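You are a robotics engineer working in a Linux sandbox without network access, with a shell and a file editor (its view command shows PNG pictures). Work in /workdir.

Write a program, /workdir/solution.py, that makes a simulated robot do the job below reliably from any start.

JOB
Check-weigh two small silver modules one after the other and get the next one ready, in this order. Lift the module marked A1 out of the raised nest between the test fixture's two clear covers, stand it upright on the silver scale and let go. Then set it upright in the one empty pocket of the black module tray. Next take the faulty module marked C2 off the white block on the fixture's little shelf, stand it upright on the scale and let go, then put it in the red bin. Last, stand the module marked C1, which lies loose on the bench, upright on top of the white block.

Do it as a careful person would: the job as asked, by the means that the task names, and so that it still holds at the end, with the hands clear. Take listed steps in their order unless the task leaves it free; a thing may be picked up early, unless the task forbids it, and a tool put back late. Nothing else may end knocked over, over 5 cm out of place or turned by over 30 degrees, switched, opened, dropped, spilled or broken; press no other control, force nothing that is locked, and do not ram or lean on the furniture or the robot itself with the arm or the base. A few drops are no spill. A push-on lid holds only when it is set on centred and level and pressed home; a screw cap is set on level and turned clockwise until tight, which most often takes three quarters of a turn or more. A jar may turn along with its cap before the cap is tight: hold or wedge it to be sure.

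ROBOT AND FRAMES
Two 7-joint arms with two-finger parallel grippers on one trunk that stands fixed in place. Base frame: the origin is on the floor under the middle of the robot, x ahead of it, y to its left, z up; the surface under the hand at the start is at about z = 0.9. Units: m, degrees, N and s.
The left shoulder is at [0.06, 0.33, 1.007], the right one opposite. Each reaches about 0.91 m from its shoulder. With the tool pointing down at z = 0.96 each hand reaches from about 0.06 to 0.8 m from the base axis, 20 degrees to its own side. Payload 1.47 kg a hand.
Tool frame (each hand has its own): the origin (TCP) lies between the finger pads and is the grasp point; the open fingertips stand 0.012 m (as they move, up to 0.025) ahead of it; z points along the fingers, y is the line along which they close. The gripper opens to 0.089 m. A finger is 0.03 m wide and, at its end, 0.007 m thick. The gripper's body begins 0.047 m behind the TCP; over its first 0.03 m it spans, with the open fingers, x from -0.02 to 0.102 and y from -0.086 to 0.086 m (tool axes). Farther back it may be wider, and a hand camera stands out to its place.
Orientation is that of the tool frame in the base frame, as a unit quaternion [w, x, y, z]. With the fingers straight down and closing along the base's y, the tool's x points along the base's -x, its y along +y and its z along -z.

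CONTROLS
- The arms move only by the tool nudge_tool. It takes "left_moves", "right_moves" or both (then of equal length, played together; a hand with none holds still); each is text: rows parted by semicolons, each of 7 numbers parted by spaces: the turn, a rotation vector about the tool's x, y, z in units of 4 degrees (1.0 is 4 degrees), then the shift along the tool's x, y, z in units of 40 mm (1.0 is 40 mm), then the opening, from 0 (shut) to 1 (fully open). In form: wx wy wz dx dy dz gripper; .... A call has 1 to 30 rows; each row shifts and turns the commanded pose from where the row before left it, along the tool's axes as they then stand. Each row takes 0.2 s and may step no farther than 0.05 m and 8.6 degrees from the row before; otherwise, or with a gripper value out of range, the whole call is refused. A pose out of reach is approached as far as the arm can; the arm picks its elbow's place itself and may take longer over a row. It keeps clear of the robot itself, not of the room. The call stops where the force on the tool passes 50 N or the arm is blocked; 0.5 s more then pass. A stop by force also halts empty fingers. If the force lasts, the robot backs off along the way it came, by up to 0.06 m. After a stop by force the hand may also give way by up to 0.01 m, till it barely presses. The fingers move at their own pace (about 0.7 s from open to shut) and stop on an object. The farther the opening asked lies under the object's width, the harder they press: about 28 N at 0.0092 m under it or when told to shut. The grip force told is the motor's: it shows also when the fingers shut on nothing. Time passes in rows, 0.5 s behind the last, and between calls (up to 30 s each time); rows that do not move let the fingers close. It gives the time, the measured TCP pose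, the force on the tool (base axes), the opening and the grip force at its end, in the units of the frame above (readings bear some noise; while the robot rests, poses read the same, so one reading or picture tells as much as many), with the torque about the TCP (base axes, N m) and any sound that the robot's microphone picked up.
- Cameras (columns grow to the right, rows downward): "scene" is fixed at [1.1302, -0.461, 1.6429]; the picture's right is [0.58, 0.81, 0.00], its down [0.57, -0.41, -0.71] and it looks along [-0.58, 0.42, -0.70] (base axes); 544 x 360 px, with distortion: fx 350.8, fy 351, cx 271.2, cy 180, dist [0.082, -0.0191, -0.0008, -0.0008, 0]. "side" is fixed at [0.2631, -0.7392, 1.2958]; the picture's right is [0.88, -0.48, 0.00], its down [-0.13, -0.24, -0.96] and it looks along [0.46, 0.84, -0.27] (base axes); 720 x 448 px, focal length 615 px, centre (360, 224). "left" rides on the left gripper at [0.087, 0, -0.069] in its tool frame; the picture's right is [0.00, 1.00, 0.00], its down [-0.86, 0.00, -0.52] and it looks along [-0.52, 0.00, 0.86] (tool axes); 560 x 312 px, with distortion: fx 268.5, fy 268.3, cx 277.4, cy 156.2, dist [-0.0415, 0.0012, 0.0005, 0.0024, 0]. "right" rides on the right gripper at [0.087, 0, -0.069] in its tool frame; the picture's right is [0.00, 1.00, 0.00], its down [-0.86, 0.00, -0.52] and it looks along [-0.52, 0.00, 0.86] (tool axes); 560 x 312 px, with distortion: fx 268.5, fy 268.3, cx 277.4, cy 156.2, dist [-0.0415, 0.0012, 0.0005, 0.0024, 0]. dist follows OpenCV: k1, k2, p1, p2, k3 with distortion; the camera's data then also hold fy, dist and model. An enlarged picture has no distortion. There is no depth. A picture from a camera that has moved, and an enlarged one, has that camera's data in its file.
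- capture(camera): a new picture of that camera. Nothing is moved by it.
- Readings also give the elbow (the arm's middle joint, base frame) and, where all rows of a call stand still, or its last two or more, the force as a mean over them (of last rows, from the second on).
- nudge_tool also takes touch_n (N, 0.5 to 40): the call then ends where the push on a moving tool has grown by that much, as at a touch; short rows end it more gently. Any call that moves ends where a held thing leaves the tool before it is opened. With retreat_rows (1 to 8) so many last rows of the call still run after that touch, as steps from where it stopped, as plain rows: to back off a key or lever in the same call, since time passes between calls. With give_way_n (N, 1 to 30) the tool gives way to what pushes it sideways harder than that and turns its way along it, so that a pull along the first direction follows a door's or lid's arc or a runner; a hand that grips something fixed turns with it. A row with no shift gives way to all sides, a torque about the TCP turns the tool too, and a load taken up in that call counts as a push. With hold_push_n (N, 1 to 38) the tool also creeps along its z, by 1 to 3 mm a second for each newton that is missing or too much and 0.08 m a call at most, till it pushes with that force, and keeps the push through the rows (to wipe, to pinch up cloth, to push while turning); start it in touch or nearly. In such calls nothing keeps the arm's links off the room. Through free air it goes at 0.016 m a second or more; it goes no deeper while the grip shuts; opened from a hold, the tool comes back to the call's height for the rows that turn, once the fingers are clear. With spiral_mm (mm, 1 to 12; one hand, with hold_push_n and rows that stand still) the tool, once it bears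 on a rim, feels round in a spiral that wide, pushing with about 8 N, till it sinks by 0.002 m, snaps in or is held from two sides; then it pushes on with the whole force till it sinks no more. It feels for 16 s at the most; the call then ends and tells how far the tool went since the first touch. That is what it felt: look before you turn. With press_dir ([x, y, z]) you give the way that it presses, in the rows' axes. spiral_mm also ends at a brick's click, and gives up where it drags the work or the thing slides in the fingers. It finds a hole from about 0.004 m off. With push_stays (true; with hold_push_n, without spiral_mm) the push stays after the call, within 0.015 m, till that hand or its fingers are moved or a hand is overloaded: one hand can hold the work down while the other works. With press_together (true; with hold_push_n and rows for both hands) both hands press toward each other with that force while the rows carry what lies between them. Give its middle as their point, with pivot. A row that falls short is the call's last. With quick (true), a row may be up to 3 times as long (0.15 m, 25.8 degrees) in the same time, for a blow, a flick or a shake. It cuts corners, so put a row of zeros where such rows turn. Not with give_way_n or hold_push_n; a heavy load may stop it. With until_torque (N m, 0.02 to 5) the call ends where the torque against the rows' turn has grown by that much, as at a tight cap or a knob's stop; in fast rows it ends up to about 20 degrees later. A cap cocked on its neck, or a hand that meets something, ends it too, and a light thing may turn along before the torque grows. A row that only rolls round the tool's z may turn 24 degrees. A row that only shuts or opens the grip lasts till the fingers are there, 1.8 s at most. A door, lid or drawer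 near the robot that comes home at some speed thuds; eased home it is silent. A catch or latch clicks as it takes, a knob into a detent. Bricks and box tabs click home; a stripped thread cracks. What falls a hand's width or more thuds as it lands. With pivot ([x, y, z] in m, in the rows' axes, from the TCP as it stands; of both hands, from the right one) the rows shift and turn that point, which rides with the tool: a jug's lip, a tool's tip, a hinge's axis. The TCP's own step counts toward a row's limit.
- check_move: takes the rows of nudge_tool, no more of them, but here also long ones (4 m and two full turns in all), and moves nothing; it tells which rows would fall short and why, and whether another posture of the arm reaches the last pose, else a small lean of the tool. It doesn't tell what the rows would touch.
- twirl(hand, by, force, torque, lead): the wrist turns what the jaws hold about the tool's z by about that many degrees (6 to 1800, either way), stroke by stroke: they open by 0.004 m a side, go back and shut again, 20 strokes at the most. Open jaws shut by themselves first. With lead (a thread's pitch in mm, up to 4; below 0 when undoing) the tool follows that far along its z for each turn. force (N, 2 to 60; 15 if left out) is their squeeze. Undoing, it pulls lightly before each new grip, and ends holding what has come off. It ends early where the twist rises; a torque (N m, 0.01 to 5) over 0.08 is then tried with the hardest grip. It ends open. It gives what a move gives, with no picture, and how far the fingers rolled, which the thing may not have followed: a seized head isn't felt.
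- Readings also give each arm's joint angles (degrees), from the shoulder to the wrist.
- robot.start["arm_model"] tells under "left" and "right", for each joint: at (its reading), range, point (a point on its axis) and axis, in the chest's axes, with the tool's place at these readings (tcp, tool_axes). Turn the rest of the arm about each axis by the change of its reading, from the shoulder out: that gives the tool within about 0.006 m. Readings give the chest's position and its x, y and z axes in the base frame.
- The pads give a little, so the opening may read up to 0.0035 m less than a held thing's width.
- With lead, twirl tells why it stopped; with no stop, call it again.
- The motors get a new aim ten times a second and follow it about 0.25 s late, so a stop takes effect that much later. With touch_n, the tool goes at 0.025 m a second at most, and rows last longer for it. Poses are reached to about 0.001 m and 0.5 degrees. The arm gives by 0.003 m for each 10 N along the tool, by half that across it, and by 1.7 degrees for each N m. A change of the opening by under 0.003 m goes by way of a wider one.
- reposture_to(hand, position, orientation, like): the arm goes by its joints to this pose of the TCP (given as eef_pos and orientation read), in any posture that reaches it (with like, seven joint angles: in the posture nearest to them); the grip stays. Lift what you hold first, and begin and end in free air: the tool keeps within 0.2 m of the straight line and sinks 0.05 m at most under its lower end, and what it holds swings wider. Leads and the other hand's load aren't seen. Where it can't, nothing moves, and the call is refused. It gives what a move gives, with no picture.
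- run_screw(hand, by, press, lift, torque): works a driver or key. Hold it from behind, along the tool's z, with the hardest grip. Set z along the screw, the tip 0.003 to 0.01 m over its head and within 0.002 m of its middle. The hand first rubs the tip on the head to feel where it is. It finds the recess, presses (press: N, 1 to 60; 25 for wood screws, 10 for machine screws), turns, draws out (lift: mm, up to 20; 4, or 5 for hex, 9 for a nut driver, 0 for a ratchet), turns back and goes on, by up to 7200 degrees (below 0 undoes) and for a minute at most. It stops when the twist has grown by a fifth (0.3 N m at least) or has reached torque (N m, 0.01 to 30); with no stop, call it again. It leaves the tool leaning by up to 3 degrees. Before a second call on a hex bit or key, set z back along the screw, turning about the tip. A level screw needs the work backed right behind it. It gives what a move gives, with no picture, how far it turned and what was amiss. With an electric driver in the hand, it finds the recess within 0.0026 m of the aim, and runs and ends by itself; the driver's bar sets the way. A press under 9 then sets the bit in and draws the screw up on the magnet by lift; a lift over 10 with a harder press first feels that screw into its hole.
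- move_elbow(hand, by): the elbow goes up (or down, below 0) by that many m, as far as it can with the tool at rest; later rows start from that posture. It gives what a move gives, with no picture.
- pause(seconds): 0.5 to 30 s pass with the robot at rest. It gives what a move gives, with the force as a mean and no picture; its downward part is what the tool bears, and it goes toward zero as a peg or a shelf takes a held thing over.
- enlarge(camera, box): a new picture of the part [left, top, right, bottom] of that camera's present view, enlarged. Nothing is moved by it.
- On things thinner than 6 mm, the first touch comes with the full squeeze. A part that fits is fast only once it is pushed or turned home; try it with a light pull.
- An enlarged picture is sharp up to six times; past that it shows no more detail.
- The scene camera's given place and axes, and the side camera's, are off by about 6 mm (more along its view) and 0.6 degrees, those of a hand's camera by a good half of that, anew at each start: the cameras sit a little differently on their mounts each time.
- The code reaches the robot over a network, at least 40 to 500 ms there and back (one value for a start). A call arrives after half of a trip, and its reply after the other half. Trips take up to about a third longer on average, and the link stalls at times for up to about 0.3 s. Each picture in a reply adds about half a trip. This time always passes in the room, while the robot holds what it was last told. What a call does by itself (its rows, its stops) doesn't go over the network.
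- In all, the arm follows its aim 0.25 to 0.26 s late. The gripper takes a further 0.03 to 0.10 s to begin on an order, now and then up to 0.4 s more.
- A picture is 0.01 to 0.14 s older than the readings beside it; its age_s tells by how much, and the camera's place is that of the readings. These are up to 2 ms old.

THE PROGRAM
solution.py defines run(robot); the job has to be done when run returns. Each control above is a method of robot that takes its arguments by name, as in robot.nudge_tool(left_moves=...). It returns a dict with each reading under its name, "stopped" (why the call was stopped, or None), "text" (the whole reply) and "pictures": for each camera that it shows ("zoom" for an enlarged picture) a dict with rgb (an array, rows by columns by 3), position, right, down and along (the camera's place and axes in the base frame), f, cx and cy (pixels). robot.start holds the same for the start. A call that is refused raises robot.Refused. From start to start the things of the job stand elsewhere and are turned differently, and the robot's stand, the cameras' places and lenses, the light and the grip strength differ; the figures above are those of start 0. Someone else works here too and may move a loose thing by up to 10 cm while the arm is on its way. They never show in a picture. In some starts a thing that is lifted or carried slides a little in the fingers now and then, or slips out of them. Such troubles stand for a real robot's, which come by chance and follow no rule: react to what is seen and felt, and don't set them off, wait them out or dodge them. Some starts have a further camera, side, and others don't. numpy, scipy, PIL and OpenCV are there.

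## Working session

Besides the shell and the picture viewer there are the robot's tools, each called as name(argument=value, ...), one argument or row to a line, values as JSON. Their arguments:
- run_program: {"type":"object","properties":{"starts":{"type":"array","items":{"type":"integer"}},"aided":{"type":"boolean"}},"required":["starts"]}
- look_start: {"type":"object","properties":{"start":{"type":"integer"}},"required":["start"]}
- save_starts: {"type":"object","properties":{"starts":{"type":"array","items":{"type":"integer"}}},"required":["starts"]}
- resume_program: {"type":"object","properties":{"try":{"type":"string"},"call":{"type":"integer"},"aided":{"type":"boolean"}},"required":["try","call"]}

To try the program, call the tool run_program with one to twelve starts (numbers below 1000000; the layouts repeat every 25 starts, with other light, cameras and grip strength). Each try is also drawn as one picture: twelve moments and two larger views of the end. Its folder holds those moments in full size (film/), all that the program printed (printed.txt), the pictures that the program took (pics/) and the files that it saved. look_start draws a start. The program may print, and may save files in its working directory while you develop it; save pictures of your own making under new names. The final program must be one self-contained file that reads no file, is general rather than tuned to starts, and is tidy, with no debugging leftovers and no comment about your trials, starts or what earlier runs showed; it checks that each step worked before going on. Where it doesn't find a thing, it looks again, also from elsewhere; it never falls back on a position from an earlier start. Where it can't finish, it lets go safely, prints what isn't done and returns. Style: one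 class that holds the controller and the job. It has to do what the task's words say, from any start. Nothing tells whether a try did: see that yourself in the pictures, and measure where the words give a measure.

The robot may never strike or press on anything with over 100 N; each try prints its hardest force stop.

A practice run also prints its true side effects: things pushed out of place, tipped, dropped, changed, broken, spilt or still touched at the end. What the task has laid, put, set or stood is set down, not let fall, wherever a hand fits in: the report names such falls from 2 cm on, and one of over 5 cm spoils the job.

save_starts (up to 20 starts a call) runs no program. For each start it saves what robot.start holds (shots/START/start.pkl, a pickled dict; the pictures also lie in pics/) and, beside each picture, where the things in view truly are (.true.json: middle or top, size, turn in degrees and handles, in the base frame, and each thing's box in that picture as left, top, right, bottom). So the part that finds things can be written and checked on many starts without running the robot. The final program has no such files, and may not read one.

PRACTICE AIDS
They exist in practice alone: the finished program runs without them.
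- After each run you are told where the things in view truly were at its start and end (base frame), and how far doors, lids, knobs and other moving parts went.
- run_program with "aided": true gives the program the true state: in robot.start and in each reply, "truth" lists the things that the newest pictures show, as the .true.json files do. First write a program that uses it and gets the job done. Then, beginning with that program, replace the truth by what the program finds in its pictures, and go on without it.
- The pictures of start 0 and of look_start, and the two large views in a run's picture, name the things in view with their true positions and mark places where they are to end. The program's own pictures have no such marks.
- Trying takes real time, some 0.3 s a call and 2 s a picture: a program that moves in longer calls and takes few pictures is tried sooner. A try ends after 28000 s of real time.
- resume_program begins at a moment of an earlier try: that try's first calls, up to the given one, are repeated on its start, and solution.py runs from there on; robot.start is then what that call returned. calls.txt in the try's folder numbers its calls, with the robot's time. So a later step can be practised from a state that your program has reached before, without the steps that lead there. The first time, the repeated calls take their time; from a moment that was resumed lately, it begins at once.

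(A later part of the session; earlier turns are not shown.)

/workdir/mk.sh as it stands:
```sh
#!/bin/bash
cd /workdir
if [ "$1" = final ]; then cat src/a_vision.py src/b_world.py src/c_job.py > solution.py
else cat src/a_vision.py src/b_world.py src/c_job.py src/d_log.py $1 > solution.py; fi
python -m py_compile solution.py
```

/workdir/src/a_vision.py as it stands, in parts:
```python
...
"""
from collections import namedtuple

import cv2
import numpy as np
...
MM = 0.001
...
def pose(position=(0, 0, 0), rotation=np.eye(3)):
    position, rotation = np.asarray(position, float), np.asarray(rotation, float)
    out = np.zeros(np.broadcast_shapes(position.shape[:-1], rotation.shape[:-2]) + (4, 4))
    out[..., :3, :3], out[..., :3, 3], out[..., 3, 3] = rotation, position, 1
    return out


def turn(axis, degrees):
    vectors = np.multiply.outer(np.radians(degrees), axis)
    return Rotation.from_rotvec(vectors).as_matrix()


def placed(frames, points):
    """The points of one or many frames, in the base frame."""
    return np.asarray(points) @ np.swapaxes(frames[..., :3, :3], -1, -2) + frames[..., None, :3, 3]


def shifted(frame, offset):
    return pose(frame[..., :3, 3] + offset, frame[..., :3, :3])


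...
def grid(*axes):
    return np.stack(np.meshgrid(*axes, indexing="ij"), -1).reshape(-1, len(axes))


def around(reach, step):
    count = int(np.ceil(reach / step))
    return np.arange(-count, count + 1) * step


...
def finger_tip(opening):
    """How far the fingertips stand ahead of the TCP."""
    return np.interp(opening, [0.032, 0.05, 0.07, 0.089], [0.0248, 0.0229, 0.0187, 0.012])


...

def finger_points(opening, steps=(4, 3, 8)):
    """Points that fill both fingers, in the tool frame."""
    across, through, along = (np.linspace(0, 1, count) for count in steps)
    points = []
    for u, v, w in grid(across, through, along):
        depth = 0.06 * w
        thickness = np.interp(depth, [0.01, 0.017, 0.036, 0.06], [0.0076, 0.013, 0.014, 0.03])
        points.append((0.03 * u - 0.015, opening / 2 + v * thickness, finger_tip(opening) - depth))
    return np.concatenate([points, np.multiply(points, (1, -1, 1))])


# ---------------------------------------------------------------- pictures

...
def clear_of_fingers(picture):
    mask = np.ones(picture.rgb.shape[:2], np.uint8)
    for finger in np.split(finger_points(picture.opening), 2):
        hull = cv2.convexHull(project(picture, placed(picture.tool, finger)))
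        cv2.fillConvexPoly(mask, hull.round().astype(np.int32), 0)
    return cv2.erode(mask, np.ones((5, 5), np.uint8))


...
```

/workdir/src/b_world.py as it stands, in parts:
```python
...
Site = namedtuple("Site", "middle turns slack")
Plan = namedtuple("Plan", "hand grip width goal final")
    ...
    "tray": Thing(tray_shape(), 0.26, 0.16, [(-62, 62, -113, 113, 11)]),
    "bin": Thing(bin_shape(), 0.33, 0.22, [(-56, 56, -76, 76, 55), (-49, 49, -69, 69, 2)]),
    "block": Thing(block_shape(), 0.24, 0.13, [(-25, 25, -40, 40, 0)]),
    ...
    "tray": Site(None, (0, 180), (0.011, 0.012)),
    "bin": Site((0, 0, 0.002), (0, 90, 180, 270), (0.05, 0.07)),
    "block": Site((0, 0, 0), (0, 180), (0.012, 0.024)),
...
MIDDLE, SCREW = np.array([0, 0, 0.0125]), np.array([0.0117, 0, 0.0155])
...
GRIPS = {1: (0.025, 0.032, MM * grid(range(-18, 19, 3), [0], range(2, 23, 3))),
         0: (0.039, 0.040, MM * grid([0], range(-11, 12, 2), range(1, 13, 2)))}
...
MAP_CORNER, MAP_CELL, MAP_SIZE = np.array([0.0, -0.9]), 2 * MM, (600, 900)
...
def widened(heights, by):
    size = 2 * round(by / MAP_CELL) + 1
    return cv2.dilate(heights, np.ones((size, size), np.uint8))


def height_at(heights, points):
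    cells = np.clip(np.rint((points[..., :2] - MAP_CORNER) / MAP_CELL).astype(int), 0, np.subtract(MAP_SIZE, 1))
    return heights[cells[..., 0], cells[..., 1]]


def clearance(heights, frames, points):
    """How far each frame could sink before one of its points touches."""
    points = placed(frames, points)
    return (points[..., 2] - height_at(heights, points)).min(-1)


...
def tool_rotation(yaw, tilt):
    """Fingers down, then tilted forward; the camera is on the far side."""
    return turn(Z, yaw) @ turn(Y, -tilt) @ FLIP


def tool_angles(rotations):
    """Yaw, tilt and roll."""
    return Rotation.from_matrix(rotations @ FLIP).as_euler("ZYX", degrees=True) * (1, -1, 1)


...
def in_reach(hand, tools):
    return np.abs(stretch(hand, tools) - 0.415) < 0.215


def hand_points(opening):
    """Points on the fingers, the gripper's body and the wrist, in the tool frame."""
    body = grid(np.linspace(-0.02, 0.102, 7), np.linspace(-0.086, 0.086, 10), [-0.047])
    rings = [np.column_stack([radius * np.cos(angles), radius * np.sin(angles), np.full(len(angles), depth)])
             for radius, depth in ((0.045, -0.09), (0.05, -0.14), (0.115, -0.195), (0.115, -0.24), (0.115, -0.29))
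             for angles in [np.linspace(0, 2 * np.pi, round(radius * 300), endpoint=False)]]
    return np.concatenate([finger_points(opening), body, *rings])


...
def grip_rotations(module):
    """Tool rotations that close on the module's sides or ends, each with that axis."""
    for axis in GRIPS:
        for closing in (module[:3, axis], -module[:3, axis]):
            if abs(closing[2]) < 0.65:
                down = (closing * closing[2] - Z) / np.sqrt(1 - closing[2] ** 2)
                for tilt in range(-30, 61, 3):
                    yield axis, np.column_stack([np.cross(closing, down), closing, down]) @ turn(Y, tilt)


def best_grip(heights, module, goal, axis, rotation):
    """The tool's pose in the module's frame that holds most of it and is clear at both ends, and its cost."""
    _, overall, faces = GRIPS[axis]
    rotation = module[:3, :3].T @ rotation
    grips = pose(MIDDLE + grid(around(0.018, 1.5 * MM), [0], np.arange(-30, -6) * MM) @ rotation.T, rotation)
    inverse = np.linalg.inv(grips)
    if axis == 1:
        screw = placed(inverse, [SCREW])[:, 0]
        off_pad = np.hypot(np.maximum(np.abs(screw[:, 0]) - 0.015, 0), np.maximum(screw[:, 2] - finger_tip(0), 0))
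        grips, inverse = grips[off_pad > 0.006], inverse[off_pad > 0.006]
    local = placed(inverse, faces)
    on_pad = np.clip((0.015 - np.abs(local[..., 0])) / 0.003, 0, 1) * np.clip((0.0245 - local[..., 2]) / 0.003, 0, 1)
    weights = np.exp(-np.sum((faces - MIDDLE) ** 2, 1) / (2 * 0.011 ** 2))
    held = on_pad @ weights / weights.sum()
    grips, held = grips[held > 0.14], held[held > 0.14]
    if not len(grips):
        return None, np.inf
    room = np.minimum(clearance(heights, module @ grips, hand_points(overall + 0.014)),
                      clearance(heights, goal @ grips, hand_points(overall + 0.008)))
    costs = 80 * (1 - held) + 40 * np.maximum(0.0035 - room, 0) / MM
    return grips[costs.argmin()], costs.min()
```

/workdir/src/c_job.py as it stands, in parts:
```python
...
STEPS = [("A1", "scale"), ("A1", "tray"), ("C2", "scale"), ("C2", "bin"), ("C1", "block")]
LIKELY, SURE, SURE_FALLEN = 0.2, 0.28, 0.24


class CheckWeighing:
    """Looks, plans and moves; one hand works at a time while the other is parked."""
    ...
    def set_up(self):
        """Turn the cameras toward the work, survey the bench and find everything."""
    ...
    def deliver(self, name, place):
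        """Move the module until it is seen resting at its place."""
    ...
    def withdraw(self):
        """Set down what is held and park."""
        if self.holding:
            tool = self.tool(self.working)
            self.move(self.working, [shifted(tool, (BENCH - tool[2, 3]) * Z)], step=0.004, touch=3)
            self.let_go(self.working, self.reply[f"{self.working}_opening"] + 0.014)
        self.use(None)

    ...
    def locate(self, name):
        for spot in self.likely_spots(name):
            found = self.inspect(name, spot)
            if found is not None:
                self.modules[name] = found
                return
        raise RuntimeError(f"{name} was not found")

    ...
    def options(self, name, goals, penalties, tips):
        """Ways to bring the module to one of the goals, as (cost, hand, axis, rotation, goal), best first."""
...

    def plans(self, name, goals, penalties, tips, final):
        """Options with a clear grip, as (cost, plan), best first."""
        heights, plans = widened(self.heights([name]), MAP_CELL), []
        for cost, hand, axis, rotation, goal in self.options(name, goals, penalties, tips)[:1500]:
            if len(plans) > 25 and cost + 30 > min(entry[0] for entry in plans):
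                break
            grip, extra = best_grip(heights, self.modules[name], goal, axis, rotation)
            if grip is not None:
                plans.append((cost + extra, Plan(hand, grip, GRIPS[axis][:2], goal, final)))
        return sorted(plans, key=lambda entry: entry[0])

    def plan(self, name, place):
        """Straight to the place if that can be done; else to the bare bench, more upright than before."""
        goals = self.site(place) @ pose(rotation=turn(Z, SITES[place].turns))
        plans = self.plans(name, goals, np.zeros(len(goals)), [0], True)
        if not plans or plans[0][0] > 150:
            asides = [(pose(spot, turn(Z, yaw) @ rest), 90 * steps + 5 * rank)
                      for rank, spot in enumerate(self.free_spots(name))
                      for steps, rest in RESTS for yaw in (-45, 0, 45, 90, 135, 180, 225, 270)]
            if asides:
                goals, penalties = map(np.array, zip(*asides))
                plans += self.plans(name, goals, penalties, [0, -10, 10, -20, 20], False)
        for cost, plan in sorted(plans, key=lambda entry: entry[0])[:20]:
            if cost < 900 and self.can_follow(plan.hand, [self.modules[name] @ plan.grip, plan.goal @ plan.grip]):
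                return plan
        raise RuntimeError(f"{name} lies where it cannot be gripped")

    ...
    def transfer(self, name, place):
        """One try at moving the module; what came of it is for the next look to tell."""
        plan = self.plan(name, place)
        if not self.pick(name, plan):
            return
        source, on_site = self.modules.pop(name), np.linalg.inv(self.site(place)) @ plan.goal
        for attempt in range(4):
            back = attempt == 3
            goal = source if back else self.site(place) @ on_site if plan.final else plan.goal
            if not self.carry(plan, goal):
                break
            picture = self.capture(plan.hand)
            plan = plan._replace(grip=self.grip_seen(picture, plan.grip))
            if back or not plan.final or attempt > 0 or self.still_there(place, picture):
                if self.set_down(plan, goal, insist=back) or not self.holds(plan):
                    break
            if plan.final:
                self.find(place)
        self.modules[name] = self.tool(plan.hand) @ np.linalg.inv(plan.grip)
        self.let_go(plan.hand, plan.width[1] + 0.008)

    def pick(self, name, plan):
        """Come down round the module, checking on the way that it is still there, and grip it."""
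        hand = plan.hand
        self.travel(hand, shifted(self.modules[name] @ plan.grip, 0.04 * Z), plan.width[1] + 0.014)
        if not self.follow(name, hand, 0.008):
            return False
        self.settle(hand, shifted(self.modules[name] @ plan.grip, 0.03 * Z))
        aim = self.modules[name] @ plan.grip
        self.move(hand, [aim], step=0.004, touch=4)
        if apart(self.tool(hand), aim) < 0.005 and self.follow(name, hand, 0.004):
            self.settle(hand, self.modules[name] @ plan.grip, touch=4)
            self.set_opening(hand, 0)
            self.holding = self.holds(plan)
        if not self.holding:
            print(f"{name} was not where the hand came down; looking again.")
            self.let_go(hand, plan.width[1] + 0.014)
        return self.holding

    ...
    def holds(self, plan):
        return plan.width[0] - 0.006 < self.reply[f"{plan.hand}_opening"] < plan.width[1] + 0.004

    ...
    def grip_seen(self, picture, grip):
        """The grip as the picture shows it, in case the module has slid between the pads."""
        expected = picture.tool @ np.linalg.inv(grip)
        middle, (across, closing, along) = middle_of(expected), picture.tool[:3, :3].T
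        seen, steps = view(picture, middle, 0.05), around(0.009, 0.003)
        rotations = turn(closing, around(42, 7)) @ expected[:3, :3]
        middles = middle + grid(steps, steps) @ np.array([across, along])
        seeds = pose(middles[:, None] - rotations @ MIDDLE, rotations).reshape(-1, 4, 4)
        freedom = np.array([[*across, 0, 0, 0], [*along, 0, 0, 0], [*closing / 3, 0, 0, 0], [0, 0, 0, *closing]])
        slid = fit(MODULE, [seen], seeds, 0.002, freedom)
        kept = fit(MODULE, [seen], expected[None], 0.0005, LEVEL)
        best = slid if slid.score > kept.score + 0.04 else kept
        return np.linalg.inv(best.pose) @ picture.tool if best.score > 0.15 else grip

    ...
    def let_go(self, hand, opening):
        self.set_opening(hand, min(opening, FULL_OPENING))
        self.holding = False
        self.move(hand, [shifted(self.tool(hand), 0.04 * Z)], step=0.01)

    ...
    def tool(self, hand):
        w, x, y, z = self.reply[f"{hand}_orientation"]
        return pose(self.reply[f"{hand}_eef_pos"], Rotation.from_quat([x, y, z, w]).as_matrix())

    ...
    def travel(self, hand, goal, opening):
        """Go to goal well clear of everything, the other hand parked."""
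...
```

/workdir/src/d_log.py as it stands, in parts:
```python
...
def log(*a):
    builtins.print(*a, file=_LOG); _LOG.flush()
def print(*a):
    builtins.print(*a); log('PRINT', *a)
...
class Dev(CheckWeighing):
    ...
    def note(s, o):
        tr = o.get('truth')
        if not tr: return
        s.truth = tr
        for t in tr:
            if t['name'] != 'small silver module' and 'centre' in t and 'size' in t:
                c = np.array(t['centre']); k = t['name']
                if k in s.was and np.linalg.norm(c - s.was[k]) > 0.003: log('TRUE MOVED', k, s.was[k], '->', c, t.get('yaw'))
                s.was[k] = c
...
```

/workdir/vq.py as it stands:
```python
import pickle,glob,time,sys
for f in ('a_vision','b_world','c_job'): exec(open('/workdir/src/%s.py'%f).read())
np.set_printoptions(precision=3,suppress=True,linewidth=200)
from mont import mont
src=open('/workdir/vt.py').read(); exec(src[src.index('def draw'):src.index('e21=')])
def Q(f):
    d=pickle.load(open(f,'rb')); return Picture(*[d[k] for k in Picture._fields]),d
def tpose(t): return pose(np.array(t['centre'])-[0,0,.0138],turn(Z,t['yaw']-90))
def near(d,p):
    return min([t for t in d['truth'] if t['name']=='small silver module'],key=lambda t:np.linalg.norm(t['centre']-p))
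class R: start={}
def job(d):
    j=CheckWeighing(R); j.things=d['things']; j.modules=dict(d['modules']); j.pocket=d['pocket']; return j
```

View /workdir/v/a.png

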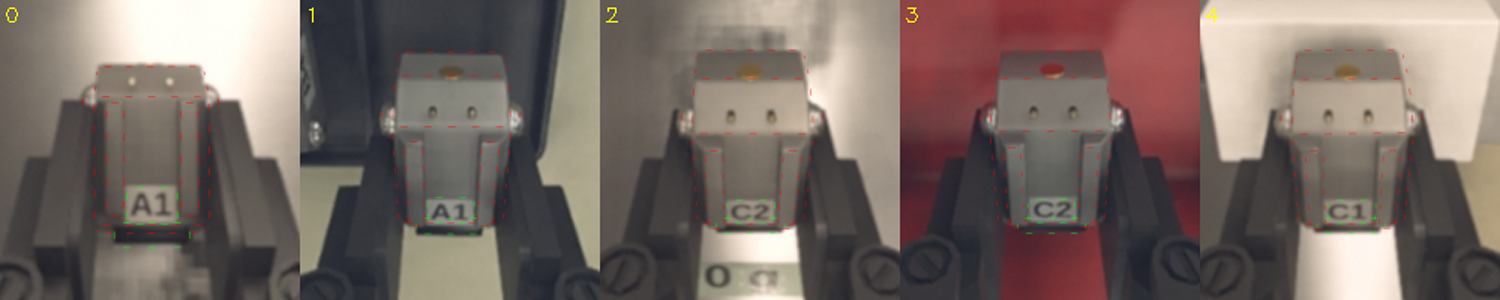

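```bash
cd /workdir; python - <<'E'
s=open('src/b_world.py').read()
s=s.replace('''def hand_points(opening):
    """Points on the fingers, the gripper's body and the wrist, in the tool frame."""
''','''@cache
def hand_points(opening):
    """Points on the fingers as they close, the gripper's body and the wrist, in the tool frame."""
''').replace("np.concatenate([finger_points(opening), body, *rings])","np.concatenate([finger_points(opening, finger_tip(0)), body, *rings])")
s=s.replace("range(-30, 61, 3)","range(-30, 61, 5)")
s=s.replace("(-49, 49, -69, 69, 2)","(-49, 49, -69, 69, 4)").replace("Site((0, 0, 0.002)","Site((0, 0, 0.004)")
a=s.index('def best_grip')
s=s[:a]+'''def pad_places(module, axis, rotation):
    """Tool poses in the module's frame that keep the pads off the screws, and how much of the face each holds."""
    faces, rotation = GRIPS[axis][2], module[:3, :3].T @ rotation
    grips = pose(MIDDLE + grid(around(0.018, 1.5 * MM), [0], np.arange(-30, -6) * MM) @ rotation.T, rotation)
    inverse = np.linalg.inv(grips)
    local, screw = placed(inverse, faces), placed(inverse, [SCREW])[:, 0]
    off_pad = np.hypot(np.maximum(np.abs(screw[:, 0]) - 0.015, 0), np.maximum(screw[:, 2] - finger_tip(0), 0))
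    on_pad = np.clip((0.015 - np.abs(local[..., 0])) / 0.003, 0, 1) * np.clip((0.0245 - local[..., 2]) / 0.003, 0, 1)
    weights = np.exp(-np.sum((faces - MIDDLE) ** 2, 1) / (2 * 0.011 ** 2))
    held = on_pad @ weights / weights.sum()
    usable = (held > 0.14) & ((off_pad > 0.006) | (axis == 0))
    return grips[usable], held[usable]


def crowding(heights, tools, opening):
    """By how much the hand comes too near to anything, for tool poses of one rotation."""
    points = hand_points(opening)
    near = clearance(widened_at(heights, tools[0]), tools[0], points[:, None])
    return np.maximum(0.003 - clearance(heights, tools, points), 0)


'''
s=s.replace('''    points = hand_points(opening)
    near = clearance(widened_at(heights, tools[0]), tools[0], points[:, None])
    return np.maximum(0.003 - clearance(heights, tools, points), 0)''','''    return np.maximum(0.003 - clearance(heights, tools, hand_points(opening)), 0)''').replace(", for tool poses of one rotation.",".")
s=s.replace('''    cells = np.clip(np.rint((points[..., :2] - MAP_CORNER) / MAP_CELL).astype(int), 0, np.subtract(MAP_SIZE, 1))
    return heights[cells[..., 0], cells[..., 1]]''','''    row, column = (((points[..., i] - MAP_CORNER[i]) / MAP_CELL + 0.5).astype(np.int32) for i in (0, 1))
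    return heights.take(row * MAP_SIZE[1] + column, mode="clip")''')
open('src/b_world.py','w').write(s)
s=open('src/a_vision.py').read()
s=s.replace("from collections import namedtuple\n","from collections import namedtuple\nfrom functools import cache\n")
a=s.index('def finger_points'); b=s.index('# ---------------------------------------------------------------- pictures')
s=s[:a]+'''def finger_points(opening, tip):
    """Points on both fingers, in the tool frame."""
    across, through, depth = grid(np.linspace(-0.015, 0.015, 5), [0, 0.5, 1], [0, 0.008, 0.017, 0.03, 0.045, 0.06]).T
    thickness = np.interp(depth, [0.01, 0.017, 0.036, 0.06], [0.0076, 0.013, 0.014, 0.03])
    points = np.column_stack([across, opening / 2 + through * thickness, tip - depth])
    return np.concatenate([points, points * (1, -1, 1)])


'''+s[b:]
s=s.replace("np.split(finger_points(picture.opening), 2)","np.split(finger_points(picture.opening, finger_tip(picture.opening)), 2)")
open('src/a_vision.py','w').write(s)
s=open('src/c_job.py').read()
a=s.index('    def plans('); b=s.index('    def plan(')
s=s[:a]+'''    def plans(self, name, goals, penalties, tips, final):
        """Options with their best grips, as (cost, plan)."""
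        heights, module = widened(self.heights([name]), MAP_CELL), self.modules[name]
        at_source, plans = {}, []
        for cost, hand, axis, rotation, goal in self.options(name, goals, penalties, tips):
            if len(plans) > 20 and cost + 40 > min(entry[0] for entry in plans):
                break
            key, width = rotation.tobytes(), GRIPS[axis][:2]
            if key not in at_source:
                grips, held = pad_places(module, axis, rotation)
                costs = 80 * (1 - held) + CROWDING_COST * crowding(heights, module @ grips, width[1] + APPROACH_GAP)
                at_source[key] = grips[costs < HOPELESS], costs[costs < HOPELESS]
            grips, costs = at_source[key]
            if len(grips):
                costs = costs + CROWDING_COST * crowding(heights, goal @ grips, width[1] + RELEASE_GAP)
                plans.append((cost + costs.min(), Plan(hand, grips[costs.argmin()], width, goal, final)))
        return plans

'''+s[b:]
s=s.replace("if not plans or plans[0][0] > 150:","if all(cost > 170 for cost, _ in plans):").replace("if cost < 900 and","if cost < 2 * HOPELESS and")
s=s.replace("plan.width[1] + 0.008","plan.width[1] + RELEASE_GAP").replace("plan.width[1] + 0.014","plan.width[1] + APPROACH_GAP").replace('_opening"] + 0.014','_opening"] + APPROACH_GAP')
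s=s.replace("LIKELY, SURE, SURE_FALLEN = 0.2, 0.28, 0.24\n","LIKELY, SURE, SURE_FALLEN = 0.2, 0.28, 0.24\nAPPROACH_GAP, RELEASE_GAP = 0.014, 0.008\nCROWDING_COST, HOPELESS = 40 / MM, 450\n")
s=s.replace("turn(closing, around(42, 7))","turn(closing, around(21, 7))")
open('src/c_job.py','w').write(s)
s=open('src/d_log.py').read()
s=s.replace("if t['name'] != 'small silver module' and","if t['name'] in ('red reject bin','bench scale','black module tray','white setting block','small white cube','white spacer','small flanged bush') and")
open('src/d_log.py','w').write(s)
E
cat > src/e_drop.py <<'E'
class Drop(Dev):
    def run(s):
        try:
            s.set_up()
            rng = np.random.default_rng(int(abs(s.reply['left_eef_pos'][0] * 1e4) + s.robot.start['left_eef_pos'][2] * 1e4) + SEED)
            for k in range(DROPS):
                s.locate('C1')
                plan = s.plan('C1', 'scale')
                if not s.pick('C1', plan): continue
                s.modules.pop('C1'); h = plan.hand
                F, S = s.things['fixture'], s.things['scale']
                where = [F[:3, 3] + (-0.33, 0, 0), F[:3, 3] + (-0.17, -0.03, 0), S[:3, 3] + (0.01, 0, 0), S[:3, 3] + (0.03, 0.13, 0), S[:3, 3] + (0.03, -0.1, 0)][rng.integers(5)] + np.r_[rng.uniform(-.02, .02, 2), 0]
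                where[2] = height_at(s.heights(), where) + rng.uniform(0.03, 0.05)
                for _ in range(50):
                    R = tool_rotation(rng.uniform(-70, 70), rng.choice([-28, 35, 48, 55])) @ turn(X, rng.uniform(-30, 30))
                    goal = pose(where + (0, 0, .02) - 0.02 * R[:, 2], R)
                    goal = shifted(goal, Z * max(0, 0.015 - clearance(widened(s.heights(), .01), goal, hand_points(0.06))))
                    if in_reach(h, goal): break
                s.travel(h, goal, 0)
                s.modules['C1'] = s.tool(h) @ np.linalg.inv(plan.grip)
                s.let_go(h, 0.06)
                log('DROPPED', k, 'at', goal[:3, 3], 't', s.reply['clock'])
                s.deliver('C1', 'scale')
        except Exception:
            log(traceback.format_exc()); builtins.print(traceback.format_exc()[-300:])
        s.withdraw(); log('END t', s.reply['clock'], 'pictures', s.n)
SEED, DROPS = 0, 4
def run(robot):
    Drop(robot).run()
E
./mk.sh src/e_drop.py; cat > t9.py <<'E'
from vq import *
for f,name,place in zip(sorted(glob.glob('runs/010_start4/q*follow_pick*'))[::2],*zip(*STEPS)):
    P,d=Q(f); j=job(d); j.can_follow=lambda *a:True; t=time.time(); p=j.plan(name,place); m=j.modules[name]
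    print(name,place,p.hand,p.final,tool_angles((m@p.grip)[:3,:3]).round(),(placed(p.grip, [(-.015, 0, .0248), (.015, 0, .0248)]) * 1000).round(1).tolist(),time.time()-t)
E
python t9.py
```

```text
A1 scale right True [ 0. 30. -1.] [[-14.6, -0.0, 7.8], [11.4, -0.0, 22.7]] 0.3120436668395996
A1 tray left True [ 0. -0.  0.] [[-25.5, -0.0, 10.7], [4.5, 0.0, 10.7]] 0.2896277904510498
C2 scale right True [-0. -0.  0.] [[-25.5, 0.0, 3.7], [4.5, -0.0, 3.7]] 0.23938417434692383
C2 bin left True [-0. -0.  0.] [[-25.5, -0.0, 3.7], [4.5, 0.0, 3.7]] 0.23053264617919922
C1 block right True [ 0. -0.  0.] [[-25.5, -0.0, 3.7], [4.5, 0.0, 3.7]] 0.40545034408569336
```

run_program(
  starts=[1,6,7,8],
  aided=true,
)

```text
start 1: the program ran to its end; ended at 189 s after 68 calls; force stops 0; side effects: spare module tipped; picture: runs/011_start1/film.png
truly, at the start (base frame, m): small silver module middle [0.898, -0.279, 0.96], turned 90.0 degrees; bench scale pan top [0.564, -0.1, 0.918], turned -90.0 degrees; corner tray pocket top [0.686, 0.067, 0.904], turned -90.0 degrees; small silver module middle [0.699, -0.13, 0.987], turned 90.0 degrees; red reject bin top [0.436, 0.215, 0.902], turned 86.0 degrees; small silver module middle [0.596, -0.27, 0.914], turned 90.0 degrees; white setting block middle [0.699, -0.13, 0.964], turned 90.0 degrees; bench scale tare button middle [0.46, -0.155, 0.919], slid to -0.0 (shut 0.0, open 0.002); red reject bin middle [0.436, 0.215, 0.927], turned 86.0 degrees; bench scale middle [0.546, -0.1, 0.909], turned -90.0 degrees
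truly, at the end (base frame, m): small silver module middle [0.898, -0.279, 0.96], turned 90.0 degrees; bench scale pan top [0.564, -0.1, 0.918], turned -90.0 degrees; corner tray pocket top [0.686, 0.067, 0.904], turned -90.0 degrees; small silver module middle [0.699, -0.13, 0.987], turned 90.0 degrees; red reject bin top [0.436, 0.215, 0.902], turned 86.0 degrees; small silver module middle [0.762, -0.444, 0.917], turned 132.0 degrees; white setting block middle [0.699, -0.13, 0.964], turned 90.0 degrees; red reject bin middle [0.436, 0.215, 0.927], turned 86.0 degrees; bench scale tare button middle [0.46, -0.155, 0.919], slid to -0.0 (shut 0.0, open 0.002)
truly, parts that move: bench scale tare button slides from 0 (shut) to 2 (open) mm: -0 at the start, -0 to -0 on the way, -0 at the end; right clamp lever turns from 0 (shut) to 59 (open) degrees: -0 at the start, -0 to -0 on the way, -0 at the end; right clamp bar turns from -3 (shut) to 90 (open) degrees: -1 at the start, -1 to -1 on the way, -1 at the end; insulation test cover turns from 0 (shut) to 100 (open) degrees: -0 at the start, -0 to -0 on the way, -0 at the end; red emergency stop slides from 0 (shut) to 8 (open) mm: 0 at the start, 0 to 0 on the way, 0 at the end; white reset key slides from 0 (shut) to 4 (open) mm: -0 at the start, -0 to -0 on the way, -0 at the end; yellow insulation key slides from 0 (shut) to 4 (open) mm: -0 at the start, -0 to -0 on the way, -0 at the end; programming cover turns from 0 (shut) to 100 (open) degrees: -0 at the start, -0 to -0 on the way, -0 at the end
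", line 1197, in plan
    t = time.time(); p = super().plan(name, place); m = s.modules[name]
                         ~~~~~~~~~~~~^^^^^^^^^^^^^
  File "solution.py", line 956, in plan
    raise RuntimeError(f"{name} lies where it cannot be gripped")
RuntimeError: C1 lies where it cannot be gripped

start 6: the program ran to its end; ended at 781 s after 276 calls; force stops 0; side effects: spare module tipped; picture: runs/011_start6/film.png
truly, at the start (base frame, m): small silver module middle [0.898, -0.229, 0.96], turned 90.0 degrees; bench scale pan top [0.562, -0.05, 0.918], turned -90.0 degrees; corner tray pocket top [0.684, 0.117, 0.904], turned -90.0 degrees; small silver module middle [0.699, -0.08, 0.987], turned 90.0 degrees; red reject bin top [0.413, 0.329, 0.902], turned 155.0 degrees; small silver module middle [0.594, -0.22, 0.914], turned 90.0 degrees; white setting block middle [0.699, -0.08, 0.964], turned 90.0 degrees; bench scale tare button middle [0.458, -0.105, 0.919], slid to -0.0 (shut 0.0, open 0.002); bench scale middle [0.544, -0.05, 0.909], turned -90.0 degrees; red reject bin middle [0.413, 0.329, 0.927], turned 155.0 degrees
truly, at the end (base frame, m): small silver module middle [0.898, -0.229, 0.96], turned 90.0 degrees; bench scale pan top [0.562, -0.05, 0.918], turned -90.0 degrees; corner tray pocket top [0.684, 0.117, 0.904], turned -90.0 degrees; small silver module middle [0.699, -0.08, 0.987], turned 90.0 degrees; red reject bin top [0.413, 0.329, 0.902], turned 155.0 degrees; small silver module middle [0.516, -0.164, 0.915], turned 132.0 degrees; white setting block middle [0.699, -0.08, 0.964], turned 90.0 degrees; red reject bin middle [0.413, 0.329, 0.927], turned 155.0 degrees; bench scale tare button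 middle [0.458, -0.105, 0.919], slid to -0.0 (shut 0.0, open 0.002)
truly, parts that move: bench scale tare button slides from 0 (shut) to 2 (open) mm: -0 at the start, -0 to -0 on the way, -0 at the end; right clamp lever turns from 0 (shut) to 59 (open) degrees: -0 at the start, -0 to -0 on the way, -0 at the end; insulation test cover turns from 0 (shut) to 100 (open) degrees: -0 at the start, -0 to -0 on the way, -0 at the end; right clamp bar turns from -3 (shut) to 90 (open) degrees: -1 at the start, -1 to -1 on the way, -1 at the end; programming cover turns from 0 (shut) to 100 (open) degrees: -0 at the start, -0 to -0 on the way, -0 at the end; red emergency stop slides from 0 (shut) to 8 (open) mm: 0 at the start, 0 to 0 on the way, 0 at the end; white reset key slides from 0 (shut) to 4 (open) mm: -0 at the start, -0 to -0 on the way, -0 at the end; test probe slides from 0 (shut) to 12 (open) mm: -0 at the start, -0 to -0 on the way, -0 at the end
C1 rests at the scale.
line 648, in deliver
    self.locate(name)
    ~~~~~~~~~~~^^^^^^
  File "solution.py", line 1194, in locate
    super().locate(name); m = s.modules[name]
    ~~~~~~~~~~~~~~^^^^^^
  File "solution.py", line 809, in locate
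    raise RuntimeError(f"{name} was not found")
RuntimeError: C1 was not found

start 7: the program ran to its end; ended at 579 s after 170 calls; force stops 0; side effects: spare module tipped; picture: runs/011_start7/film.png
truly, at the start (base frame, m): small silver module middle [0.848, -0.229, 0.96], turned 90.0 degrees; bench scale pan top [0.503, -0.05, 0.918], turned -90.0 degrees; corner tray pocket top [0.625, 0.118, 0.904], turned -90.0 degrees; small silver module middle [0.649, -0.079, 0.987], turned 90.0 degrees; red reject bin top [0.39, 0.171, 0.902], turned 120.0 degrees; small silver module middle [0.555, -0.218, 0.914], turned -165.0 degrees; white setting block middle [0.649, -0.079, 0.964], turned 90.0 degrees; red reject bin middle [0.39, 0.171, 0.927], turned 120.0 degrees; bench scale middle [0.485, -0.05, 0.909], turned -90.0 degrees; bench scale tare button middle [0.399, -0.105, 0.919], slid to -0.0 (shut 0.0, open 0.002); small silver module middle [0.625, 0.173, 0.918], turned -88.0 degrees; small silver module middle [0.625, 0.228, 0.918], turned -90.0 degrees; small silver module middle [0.625, 0.283, 0.918], turned -92.0 degrees; black module tray middle [0.655, 0.2, 0.906], turned -90.0 degrees; small silver module middle [0.685, 0.118, 0.918], turned -87.0 degrees; small silver module middle [0.685, 0.173, 0.918], turned -89.0 degrees
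truly, at the end (base frame, m): small silver module middle [0.848, -0.229, 0.96], turned 90.0 degrees; bench scale pan top [0.503, -0.05, 0.918], turned -90.0 degrees; corner tray pocket top [0.625, 0.118, 0.904], turned -90.0 degrees; small silver module middle [0.649, -0.079, 0.987], turned 90.0 degrees; red reject bin top [0.39, 0.171, 0.902], turned 120.0 degrees; small silver module middle [0.567, -0.165, 0.915], turned -178.0 degrees; white setting block middle [0.649, -0.079, 0.964], turned 90.0 degrees; red reject bin middle [0.39, 0.171, 0.927], turned 120.0 degrees; small silver module middle [0.625, 0.283, 0.918], turned -92.0 degrees; bench scale tare button middle [0.399, -0.105, 0.919], slid to -0.0 (shut 0.0, open 0.002); small silver module middle [0.625, 0.228, 0.918], turned -90.0 degrees; green circuit board middle [0.641, 0.581, 0.91], turned 93.0 degrees
truly, parts that move: bench scale tare button slides from 0 (shut) to 2 (open) mm: -0 at the start, -0 to -0 on the way, -0 at the end; insulation test cover turns from 0 (shut) to 100 (open) degrees: -0 at the start, -0 to -0 on the way, -0 at the end; right clamp lever turns from 0 (shut) to 59 (open) degrees: -0 at the start, -0 to -0 on the way, -0 at the end; right clamp bar turns from -3 (shut) to 90 (open) degrees: -1 at the start, -1 to -1 on the way, -1 at the end; programming cover turns from 0 (shut) to 100 (open) degrees: -0 at the start, -0 to -0 on the way, -0 at the end; test probe slides from 0 (shut) to 12 (open) mm: -0 at the start, -0 to -0 on the way, -0 at the end; red emergency stop slides from 0 (shut) to 8 (open) mm: 0 at the start, 0 to 0 on the way, 0 at the end; white reset key slides from 0 (shut) to 4 (open) mm: -0 at the start, -0 to -0 on the way, -0 at the end
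line 648, in deliver
    self.locate(name)
    ~~~~~~~~~~~^^^^^^
  File "solution.py", line 1194, in locate
    super().locate(name); m = s.modules[name]
    ~~~~~~~~~~~~~~^^^^^^
  File "solution.py", line 809, in locate
    raise RuntimeError(f"{name} was not found")
RuntimeError: C1 was not found

start 8: the program ran to its end; ended at 395 s after 224 calls; force stops 0; side effects: none; picture: runs/011_start8/film.png
truly, at the start (base frame, m): small silver module middle [0.848, -0.229, 0.96], turned 90.0 degrees; bench scale pan top [0.51, -0.05, 0.918], turned -90.0 degrees; corner tray pocket top [0.632, 0.117, 0.904], turned -90.0 degrees; small silver module middle [0.649, -0.08, 0.987], turned 90.0 degrees; red reject bin top [0.434, 0.204, 0.902], turned -134.0 degrees; small silver module middle [0.572, -0.229, 0.914], turned -38.0 degrees; white setting block middle [0.649, -0.08, 0.964], turned 90.0 degrees; bench scale tare button middle [0.406, -0.105, 0.919], slid to -0.0 (shut 0.0, open 0.002); red reject bin middle [0.434, 0.204, 0.927], turned -134.0 degrees; bench scale middle [0.492, -0.05, 0.909], turned -90.0 degrees; small silver module middle [0.632, 0.173, 0.918], turned -88.0 degrees; small silver module middle [0.632, 0.228, 0.918], turned -90.0 degrees; small silver module middle [0.632, 0.283, 0.918], turned -92.0 degrees; black module tray middle [0.662, 0.2, 0.906], turned -90.0 degrees; small silver module middle [0.692, 0.118, 0.918], turned -87.0 degrees; small silver module middle [0.692, 0.173, 0.918], turned -89.0 degrees
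truly, at the end (base frame, m): small silver module middle [0.848, -0.229, 0.96], turned 90.0 degrees; bench scale pan top [0.51, -0.05, 0.918], turned -90.0 degrees; corner tray pocket top [0.632, 0.117, 0.904], turned -90.0 degrees; small silver module middle [0.649, -0.08, 0.987], turned 90.0 degrees; red reject bin top [0.434, 0.204, 0.902], turned -134.0 degrees; small silver module middle [0.504, -0.05, 0.932], turned 90.0 degrees; white setting block middle [0.649, -0.08, 0.964], turned 90.0 degrees; red reject bin middle [0.434, 0.204, 0.927], turned -134.0 degrees; small silver module middle [0.632, 0.283, 0.918], turned -92.0 degrees; bench scale tare button middle [0.406, -0.105, 0.919], slid to -0.0 (shut 0.0, open 0.002)
truly, parts that move: bench scale tare button slides from 0 (shut) to 2 (open) mm: -0 at the start, -0 to -0 on the way, -0 at the end; insulation test cover turns from 0 (shut) to 100 (open) degrees: -0 at the start, -0 to -0 on the way, -0 at the end; right clamp lever turns from 0 (shut) to 59 (open) degrees: -0 at the start, -0 to -0 on the way, -0 at the end; right clamp bar turns from -3 (shut) to 90 (open) degrees: -1 at the start, -1 to -1 on the way, -1 at the end; programming cover turns from 0 (shut) to 100 (open) degrees: -0 at the start, -0 to -0 on the way, -0 at the end; test probe slides from 0 (shut) to 12 (open) mm: -0 at the start, -0 to -0 on the way, -0 at the end; red emergency stop slides from 0 (shut) to 8 (open) mm: 0 at the start, 0 to 0 on the way, 0 at the end; white reset key slides from 0 (shut) to 4 (open) mm: -0 at the start, -0 to -0 on the way, -0 at the end
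C1 rests at the scale.
C1 rests at the scale.
C1 rests at the scale.
C1 rests at the scale.
```

```bash
cd /workdir; cat > lg.sh <<'E'
#!/bin/bash
# usage: lg.sh pattern dirs...
p=$1; shift
for d in "$@"; do echo "== $d"; grep -E "$p" $d/log.txt | sed 's/yaw -\?0 lean 0//; s/  */ /g' | cut -c1-${W:-210}; done
E
chmod +x lg.sh; ./lg.sh 'DROP|LOCATED|PLAN.*ASIDE|MOVE|PRINT|fallen|PICK False' runs/011_start{1,6,7,8} | sed 's/tips.*//; s/fit fallen_fit<inspect module/FF/; s/v3 n298080//'
```

```text
== runs/011_start1
LOCATED C1 [ 0.596 -0.27 0.914] true [0.596, -0.27, 0.914] yaw 0 tilt 0 err [ 0.5 -0.3 -0.2] t 71.9
LOCATED C1 [ 0.596 -0.27 0.914] true [0.596, -0.27, 0.914] yaw 0 tilt 0 err [ 0.4 -0.2 -0.2] t 95.5
DROPPED 0 at [ 0.709 -0.319 0.985] t 120.2
 FF 0.267 [ 0.771 -0.454 0.914] yaw 41 lean 76  14.1s
LOCATED C1 [ 0.763 -0.444 0.917] yaw 41 lean 76 true [0.762, -0.444, 0.917] yaw 42 tilt 76 err [0.5 0.5 0.3] t 166.5
== runs/011_start6
 FF 0.236 [ 0.594 -0.22 0.899] yaw -1 lean 3  11.1s
 FF 0.109 [ 0.678 -0.181 0.965] yaw -94 lean 70  9.3s
 FF 0.108 [ 0.677 -0.181 0.964] yaw -88 lean 70  13.6s
 FF 0.107 [ 0.676 -0.181 0.964] yaw -82 lean 70  13.9s
 FF 0.084 [ 0.661 -0.167 0.941] yaw -92 lean 90  11.3s
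 FF 0.134 [ 0.462 -0.065 0.934] yaw 124 lean 95  13.5s
LOCATED C1 [ 0.594 -0.22 0.914] true [0.594, -0.22, 0.914] yaw 0 tilt 0 err [ 0.1 0.1 -0.2] t 197.1
LOCATED C1 [ 0.594 -0.22 0.914] true [0.594, -0.22, 0.914] yaw 0 tilt 0 err [ 0.1 0.2 -0.2] t 217.3
DROPPED 0 at [ 0.575 -0.25 0.976] t 236.8
 FF 0.245 [ 0.569 -0.178 0.9 ] yaw -101 lean 1  12.4s
LOCATED C1 [ 0.569 -0.178 0.914] yaw -101 lean 1 true [0.569, -0.178, 0.914] yaw -101 tilt 0 err [ 0.5 0.5 -0.4] t 252.6
LOCATED C1 [ 0.557 -0.05 0.932] yaw -180 lean 0 true [0.557, -0.051, 0.932] yaw -179 tilt 0 err [0.4 0.5 0.3] t 304.2
PRINT C1 rests at the scale.
LOCATED C1 [ 0.557 -0.05 0.932] yaw -180 lean 0 true [0.557, -0.051, 0.932] yaw -179 tilt 0 err [0.1 0.6 0.3] t 311.6
DROPPED 1 at [ 0.558 -0.244 0.98 ] t 328.7
 FF 0.049 [ 0.621 -0.226 0.918] yaw 134 lean 100  15.0s
 FF 0.043 [ 0.589 -0.199 0.923] yaw -137 lean 87  15.6s
 FF 0.193 [ 0.527 -0.155 0.914] yaw -48 lean 91  15.6s
 FF 0.093 [ 0.802 -0.179 0.972] yaw -108 lean 98  13.7s
 FF 0.094 [ 0.788 -0.176 0.957] yaw -109 lean 78  13.9s
 FF 0.105 [ 0.792 -0.167 0.939] yaw -140 lean 76  13.8s
 FF 0.116 [ 0.815 -0.164 0.94 ] yaw -127 lean 103  16.3s
 FF 0.097 [ 0.288 -0.201 0.928] yaw 85 lean 88  15.4s
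 FF 0.050 [ 0.56 -0.249 0.928] yaw -81 lean 89  12.1s
 FF 0.137 [0.679 0.11 0.909] yaw 60 lean 78  11.5s
 FF 0.100 [ 0.715 -0.182 0.955] yaw -92 lean 64  13.8s
 FF 0.100 [ 0.678 -0.181 0.965] yaw -95 lean 69  11.0s
 FF 0.099 [ 0.705 -0.182 0.955] yaw -101 lean 64  10.1s
 FF 0.103 [ 0.658 -0.162 0.944] yaw -77 lean 100  13.1s
 FF 0.132 [ 0.462 -0.065 0.934] yaw 121 lean 94  11.1s
 FF 0.202 [ 0.527 -0.156 0.914] yaw -49 lean 89  11.3s
 FF 0.107 [0.492 0.397 0.916] yaw -143 lean 85  11.6s
 FF 0.137 [0.677 0.141 0.922] yaw -13 lean 79  13.9s
== runs/011_start7
LOCATED C1 [ 0.555 -0.217 0.914] yaw 105 lean 0 true [0.555, -0.218, 0.914] yaw -255 tilt 0 err [ 0.2 0.7 -0.2] t 65.9
LOCATED C1 [ 0.555 -0.218 0.914] yaw 105 lean 0 true [0.555, -0.218, 0.914] yaw -255 tilt 0 err [ 0.4 0.5 -0.2] t 86.0
DROPPED 0 at [ 0.52 -0.218 0.985] t 108.5
 FF 0.140 [ 0.566 -0.159 0.907] yaw 3 lean 90  12.6s
 FF 0.226 [ 0.567 -0.153 0.913] yaw 2 lean 85  12.7s
 FF 0.127 [ 0.75 -0.166 0.975] yaw -107 lean 81  15.4s
 FF 0.150 [ 0.755 -0.158 0.946] yaw -139 lean 69  12.0s
 FF 0.151 [ 0.755 -0.16 0.945] yaw -142 lean 69  10.3s
 FF 0.150 [ 0.777 -0.167 0.942] yaw -134 lean 104  11.6s
 FF 0.148 [ 0.752 -0.198 0.98 ] yaw -113 lean 86  13.4s
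 FF 0.150 [ 0.754 -0.201 0.964] yaw -135 lean 79  12.9s
 FF 0.156 [ 0.797 -0.207 0.953] yaw -103 lean 96  10.0s
 FF 0.151 [ 0.784 -0.208 0.939] yaw -87 lean 89  11.8s
 FF 0.052 [ 0.522 -0.186 0.919] yaw -128 lean 85  15.2s
 FF 0.232 [ 0.567 -0.152 0.913] yaw 1 lean 87  13.9s
 FF 0.146 [0.622 0.169 0.958] yaw 121 lean 83  15.9s
 FF 0.302 [0.625 0.173 0.903] yaw -178 lean 1  16.4s
 FF 0.302 [0.625 0.173 0.903] yaw -178 lean 1  15.8s
 FF 0.302 [0.625 0.173 0.903] yaw -178 lean 1  14.5s
 FF 0.135 [0.692 0.173 0.947] yaw -73 lean 71  12.7s
 FF 0.158 [0.691 0.186 0.92 ] yaw -116 lean 85  12.3s
 FF 0.157 [0.691 0.186 0.92 ] yaw -117 lean 86  13.7s
 FF 0.178 [0.712 0.183 0.908] yaw -84 lean 89  13.9s
 FF 0.240 [ 0.567 -0.152 0.913] yaw 2 lean 88  12.7s
 FF 0.145 [0.607 0.121 0.918] yaw -88 lean 76  11.6s
 FF 0.113 [ 0.385 -0.05 0.932] yaw 167 lean 76  11.0s
== runs/011_start8
LOCATED C1 [ 0.573 -0.229 0.914] yaw -128 lean 0 true [0.572, -0.229, 0.914] yaw -128 tilt 0 err [ 0.7 -0.2 -0.2] t 68.2
LOCATED C1 [ 0.573 -0.229 0.914] yaw -128 lean 0 true [0.572, -0.229, 0.914] yaw -128 tilt 0 err [ 0.8 -0. -0.2] t 89.0
DROPPED 0 at [ 0.498 -0.062 0.982] t 114.0
LOCATED C1 [ 0.517 -0.064 0.932] yaw -178 lean 0 true [0.517, -0.064, 0.932] yaw -177 tilt 0 err [ 0.4 -0.5 0.3] t 126.2
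PRINT C1 rests at the scale.
LOCATED C1 [ 0.518 -0.065 0.932] yaw -178 lean 0 true [0.517, -0.064, 0.932] yaw -177 tilt 0 err [ 0.5 -0.5 0.3] t 134.6
DROPPED 1 at [ 0.507 -0.144 0.981] t 154.3
LOCATED C1 [ 0.533 -0.152 0.914] yaw 178 lean 0 true [0.532, -0.152, 0.914] yaw -182 tilt 0 err [ 0.7 -0.1 -0.2] t 167.5
LOCATED C1 [ 0.505 -0.049 0.932] yaw 90 lean 0 true [0.505, -0.049, 0.932] yaw 90 tilt 0 err [ 0.4 -0.4 0.3] t 209.4
PRINT C1 rests at the scale.
LOCATED C1 [ 0.506 -0.049 0.932] yaw 89 lean 0 true [0.505, -0.049, 0.932] yaw 90 tilt 0 err [ 0.7 -0.3 0.3] t 217.5
DROPPED 2 at [ 0.686 -0.289 0.967] t 246.4
LOCATED C1 [ 0.704 -0.286 0.917] yaw -150 lean 0 true [0.704, -0.286, 0.916] yaw -150 tilt 0 err [ 0.5 -0.3 0.8] t 261.9
LOCATED C1 [ 0.505 -0.05 0.932] yaw 180 lean 0 true [0.504, -0.049, 0.932] yaw -180 tilt 0 err [ 0.7 -0.7 0.3] t 302.1
PRINT C1 rests at the scale.
LOCATED C1 [ 0.505 -0.05 0.932] yaw 180 lean 0 true [0.504, -0.049, 0.932] yaw -180 tilt 0 err [ 0.7 -0.5 0.3] t 310.6
DROPPED 3 at [ 0.505 -0.155 0.98 ] t 329.8
LOCATED C1 [ 0.59 -0.246 0.914] yaw -46 lean 0 true [0.591, -0.245, 0.915] yaw -45 tilt 4 err [-0.7 -0.5 -1.2] t 342.7
LOCATED C1 [ 0.505 -0.051 0.932] yaw 1 lean 0 true [0.504, -0.05, 0.932] yaw 0 tilt 0 err [ 0.5 -0.5 0.3] t 384.0
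PRINT C1 rests at the scale.
```

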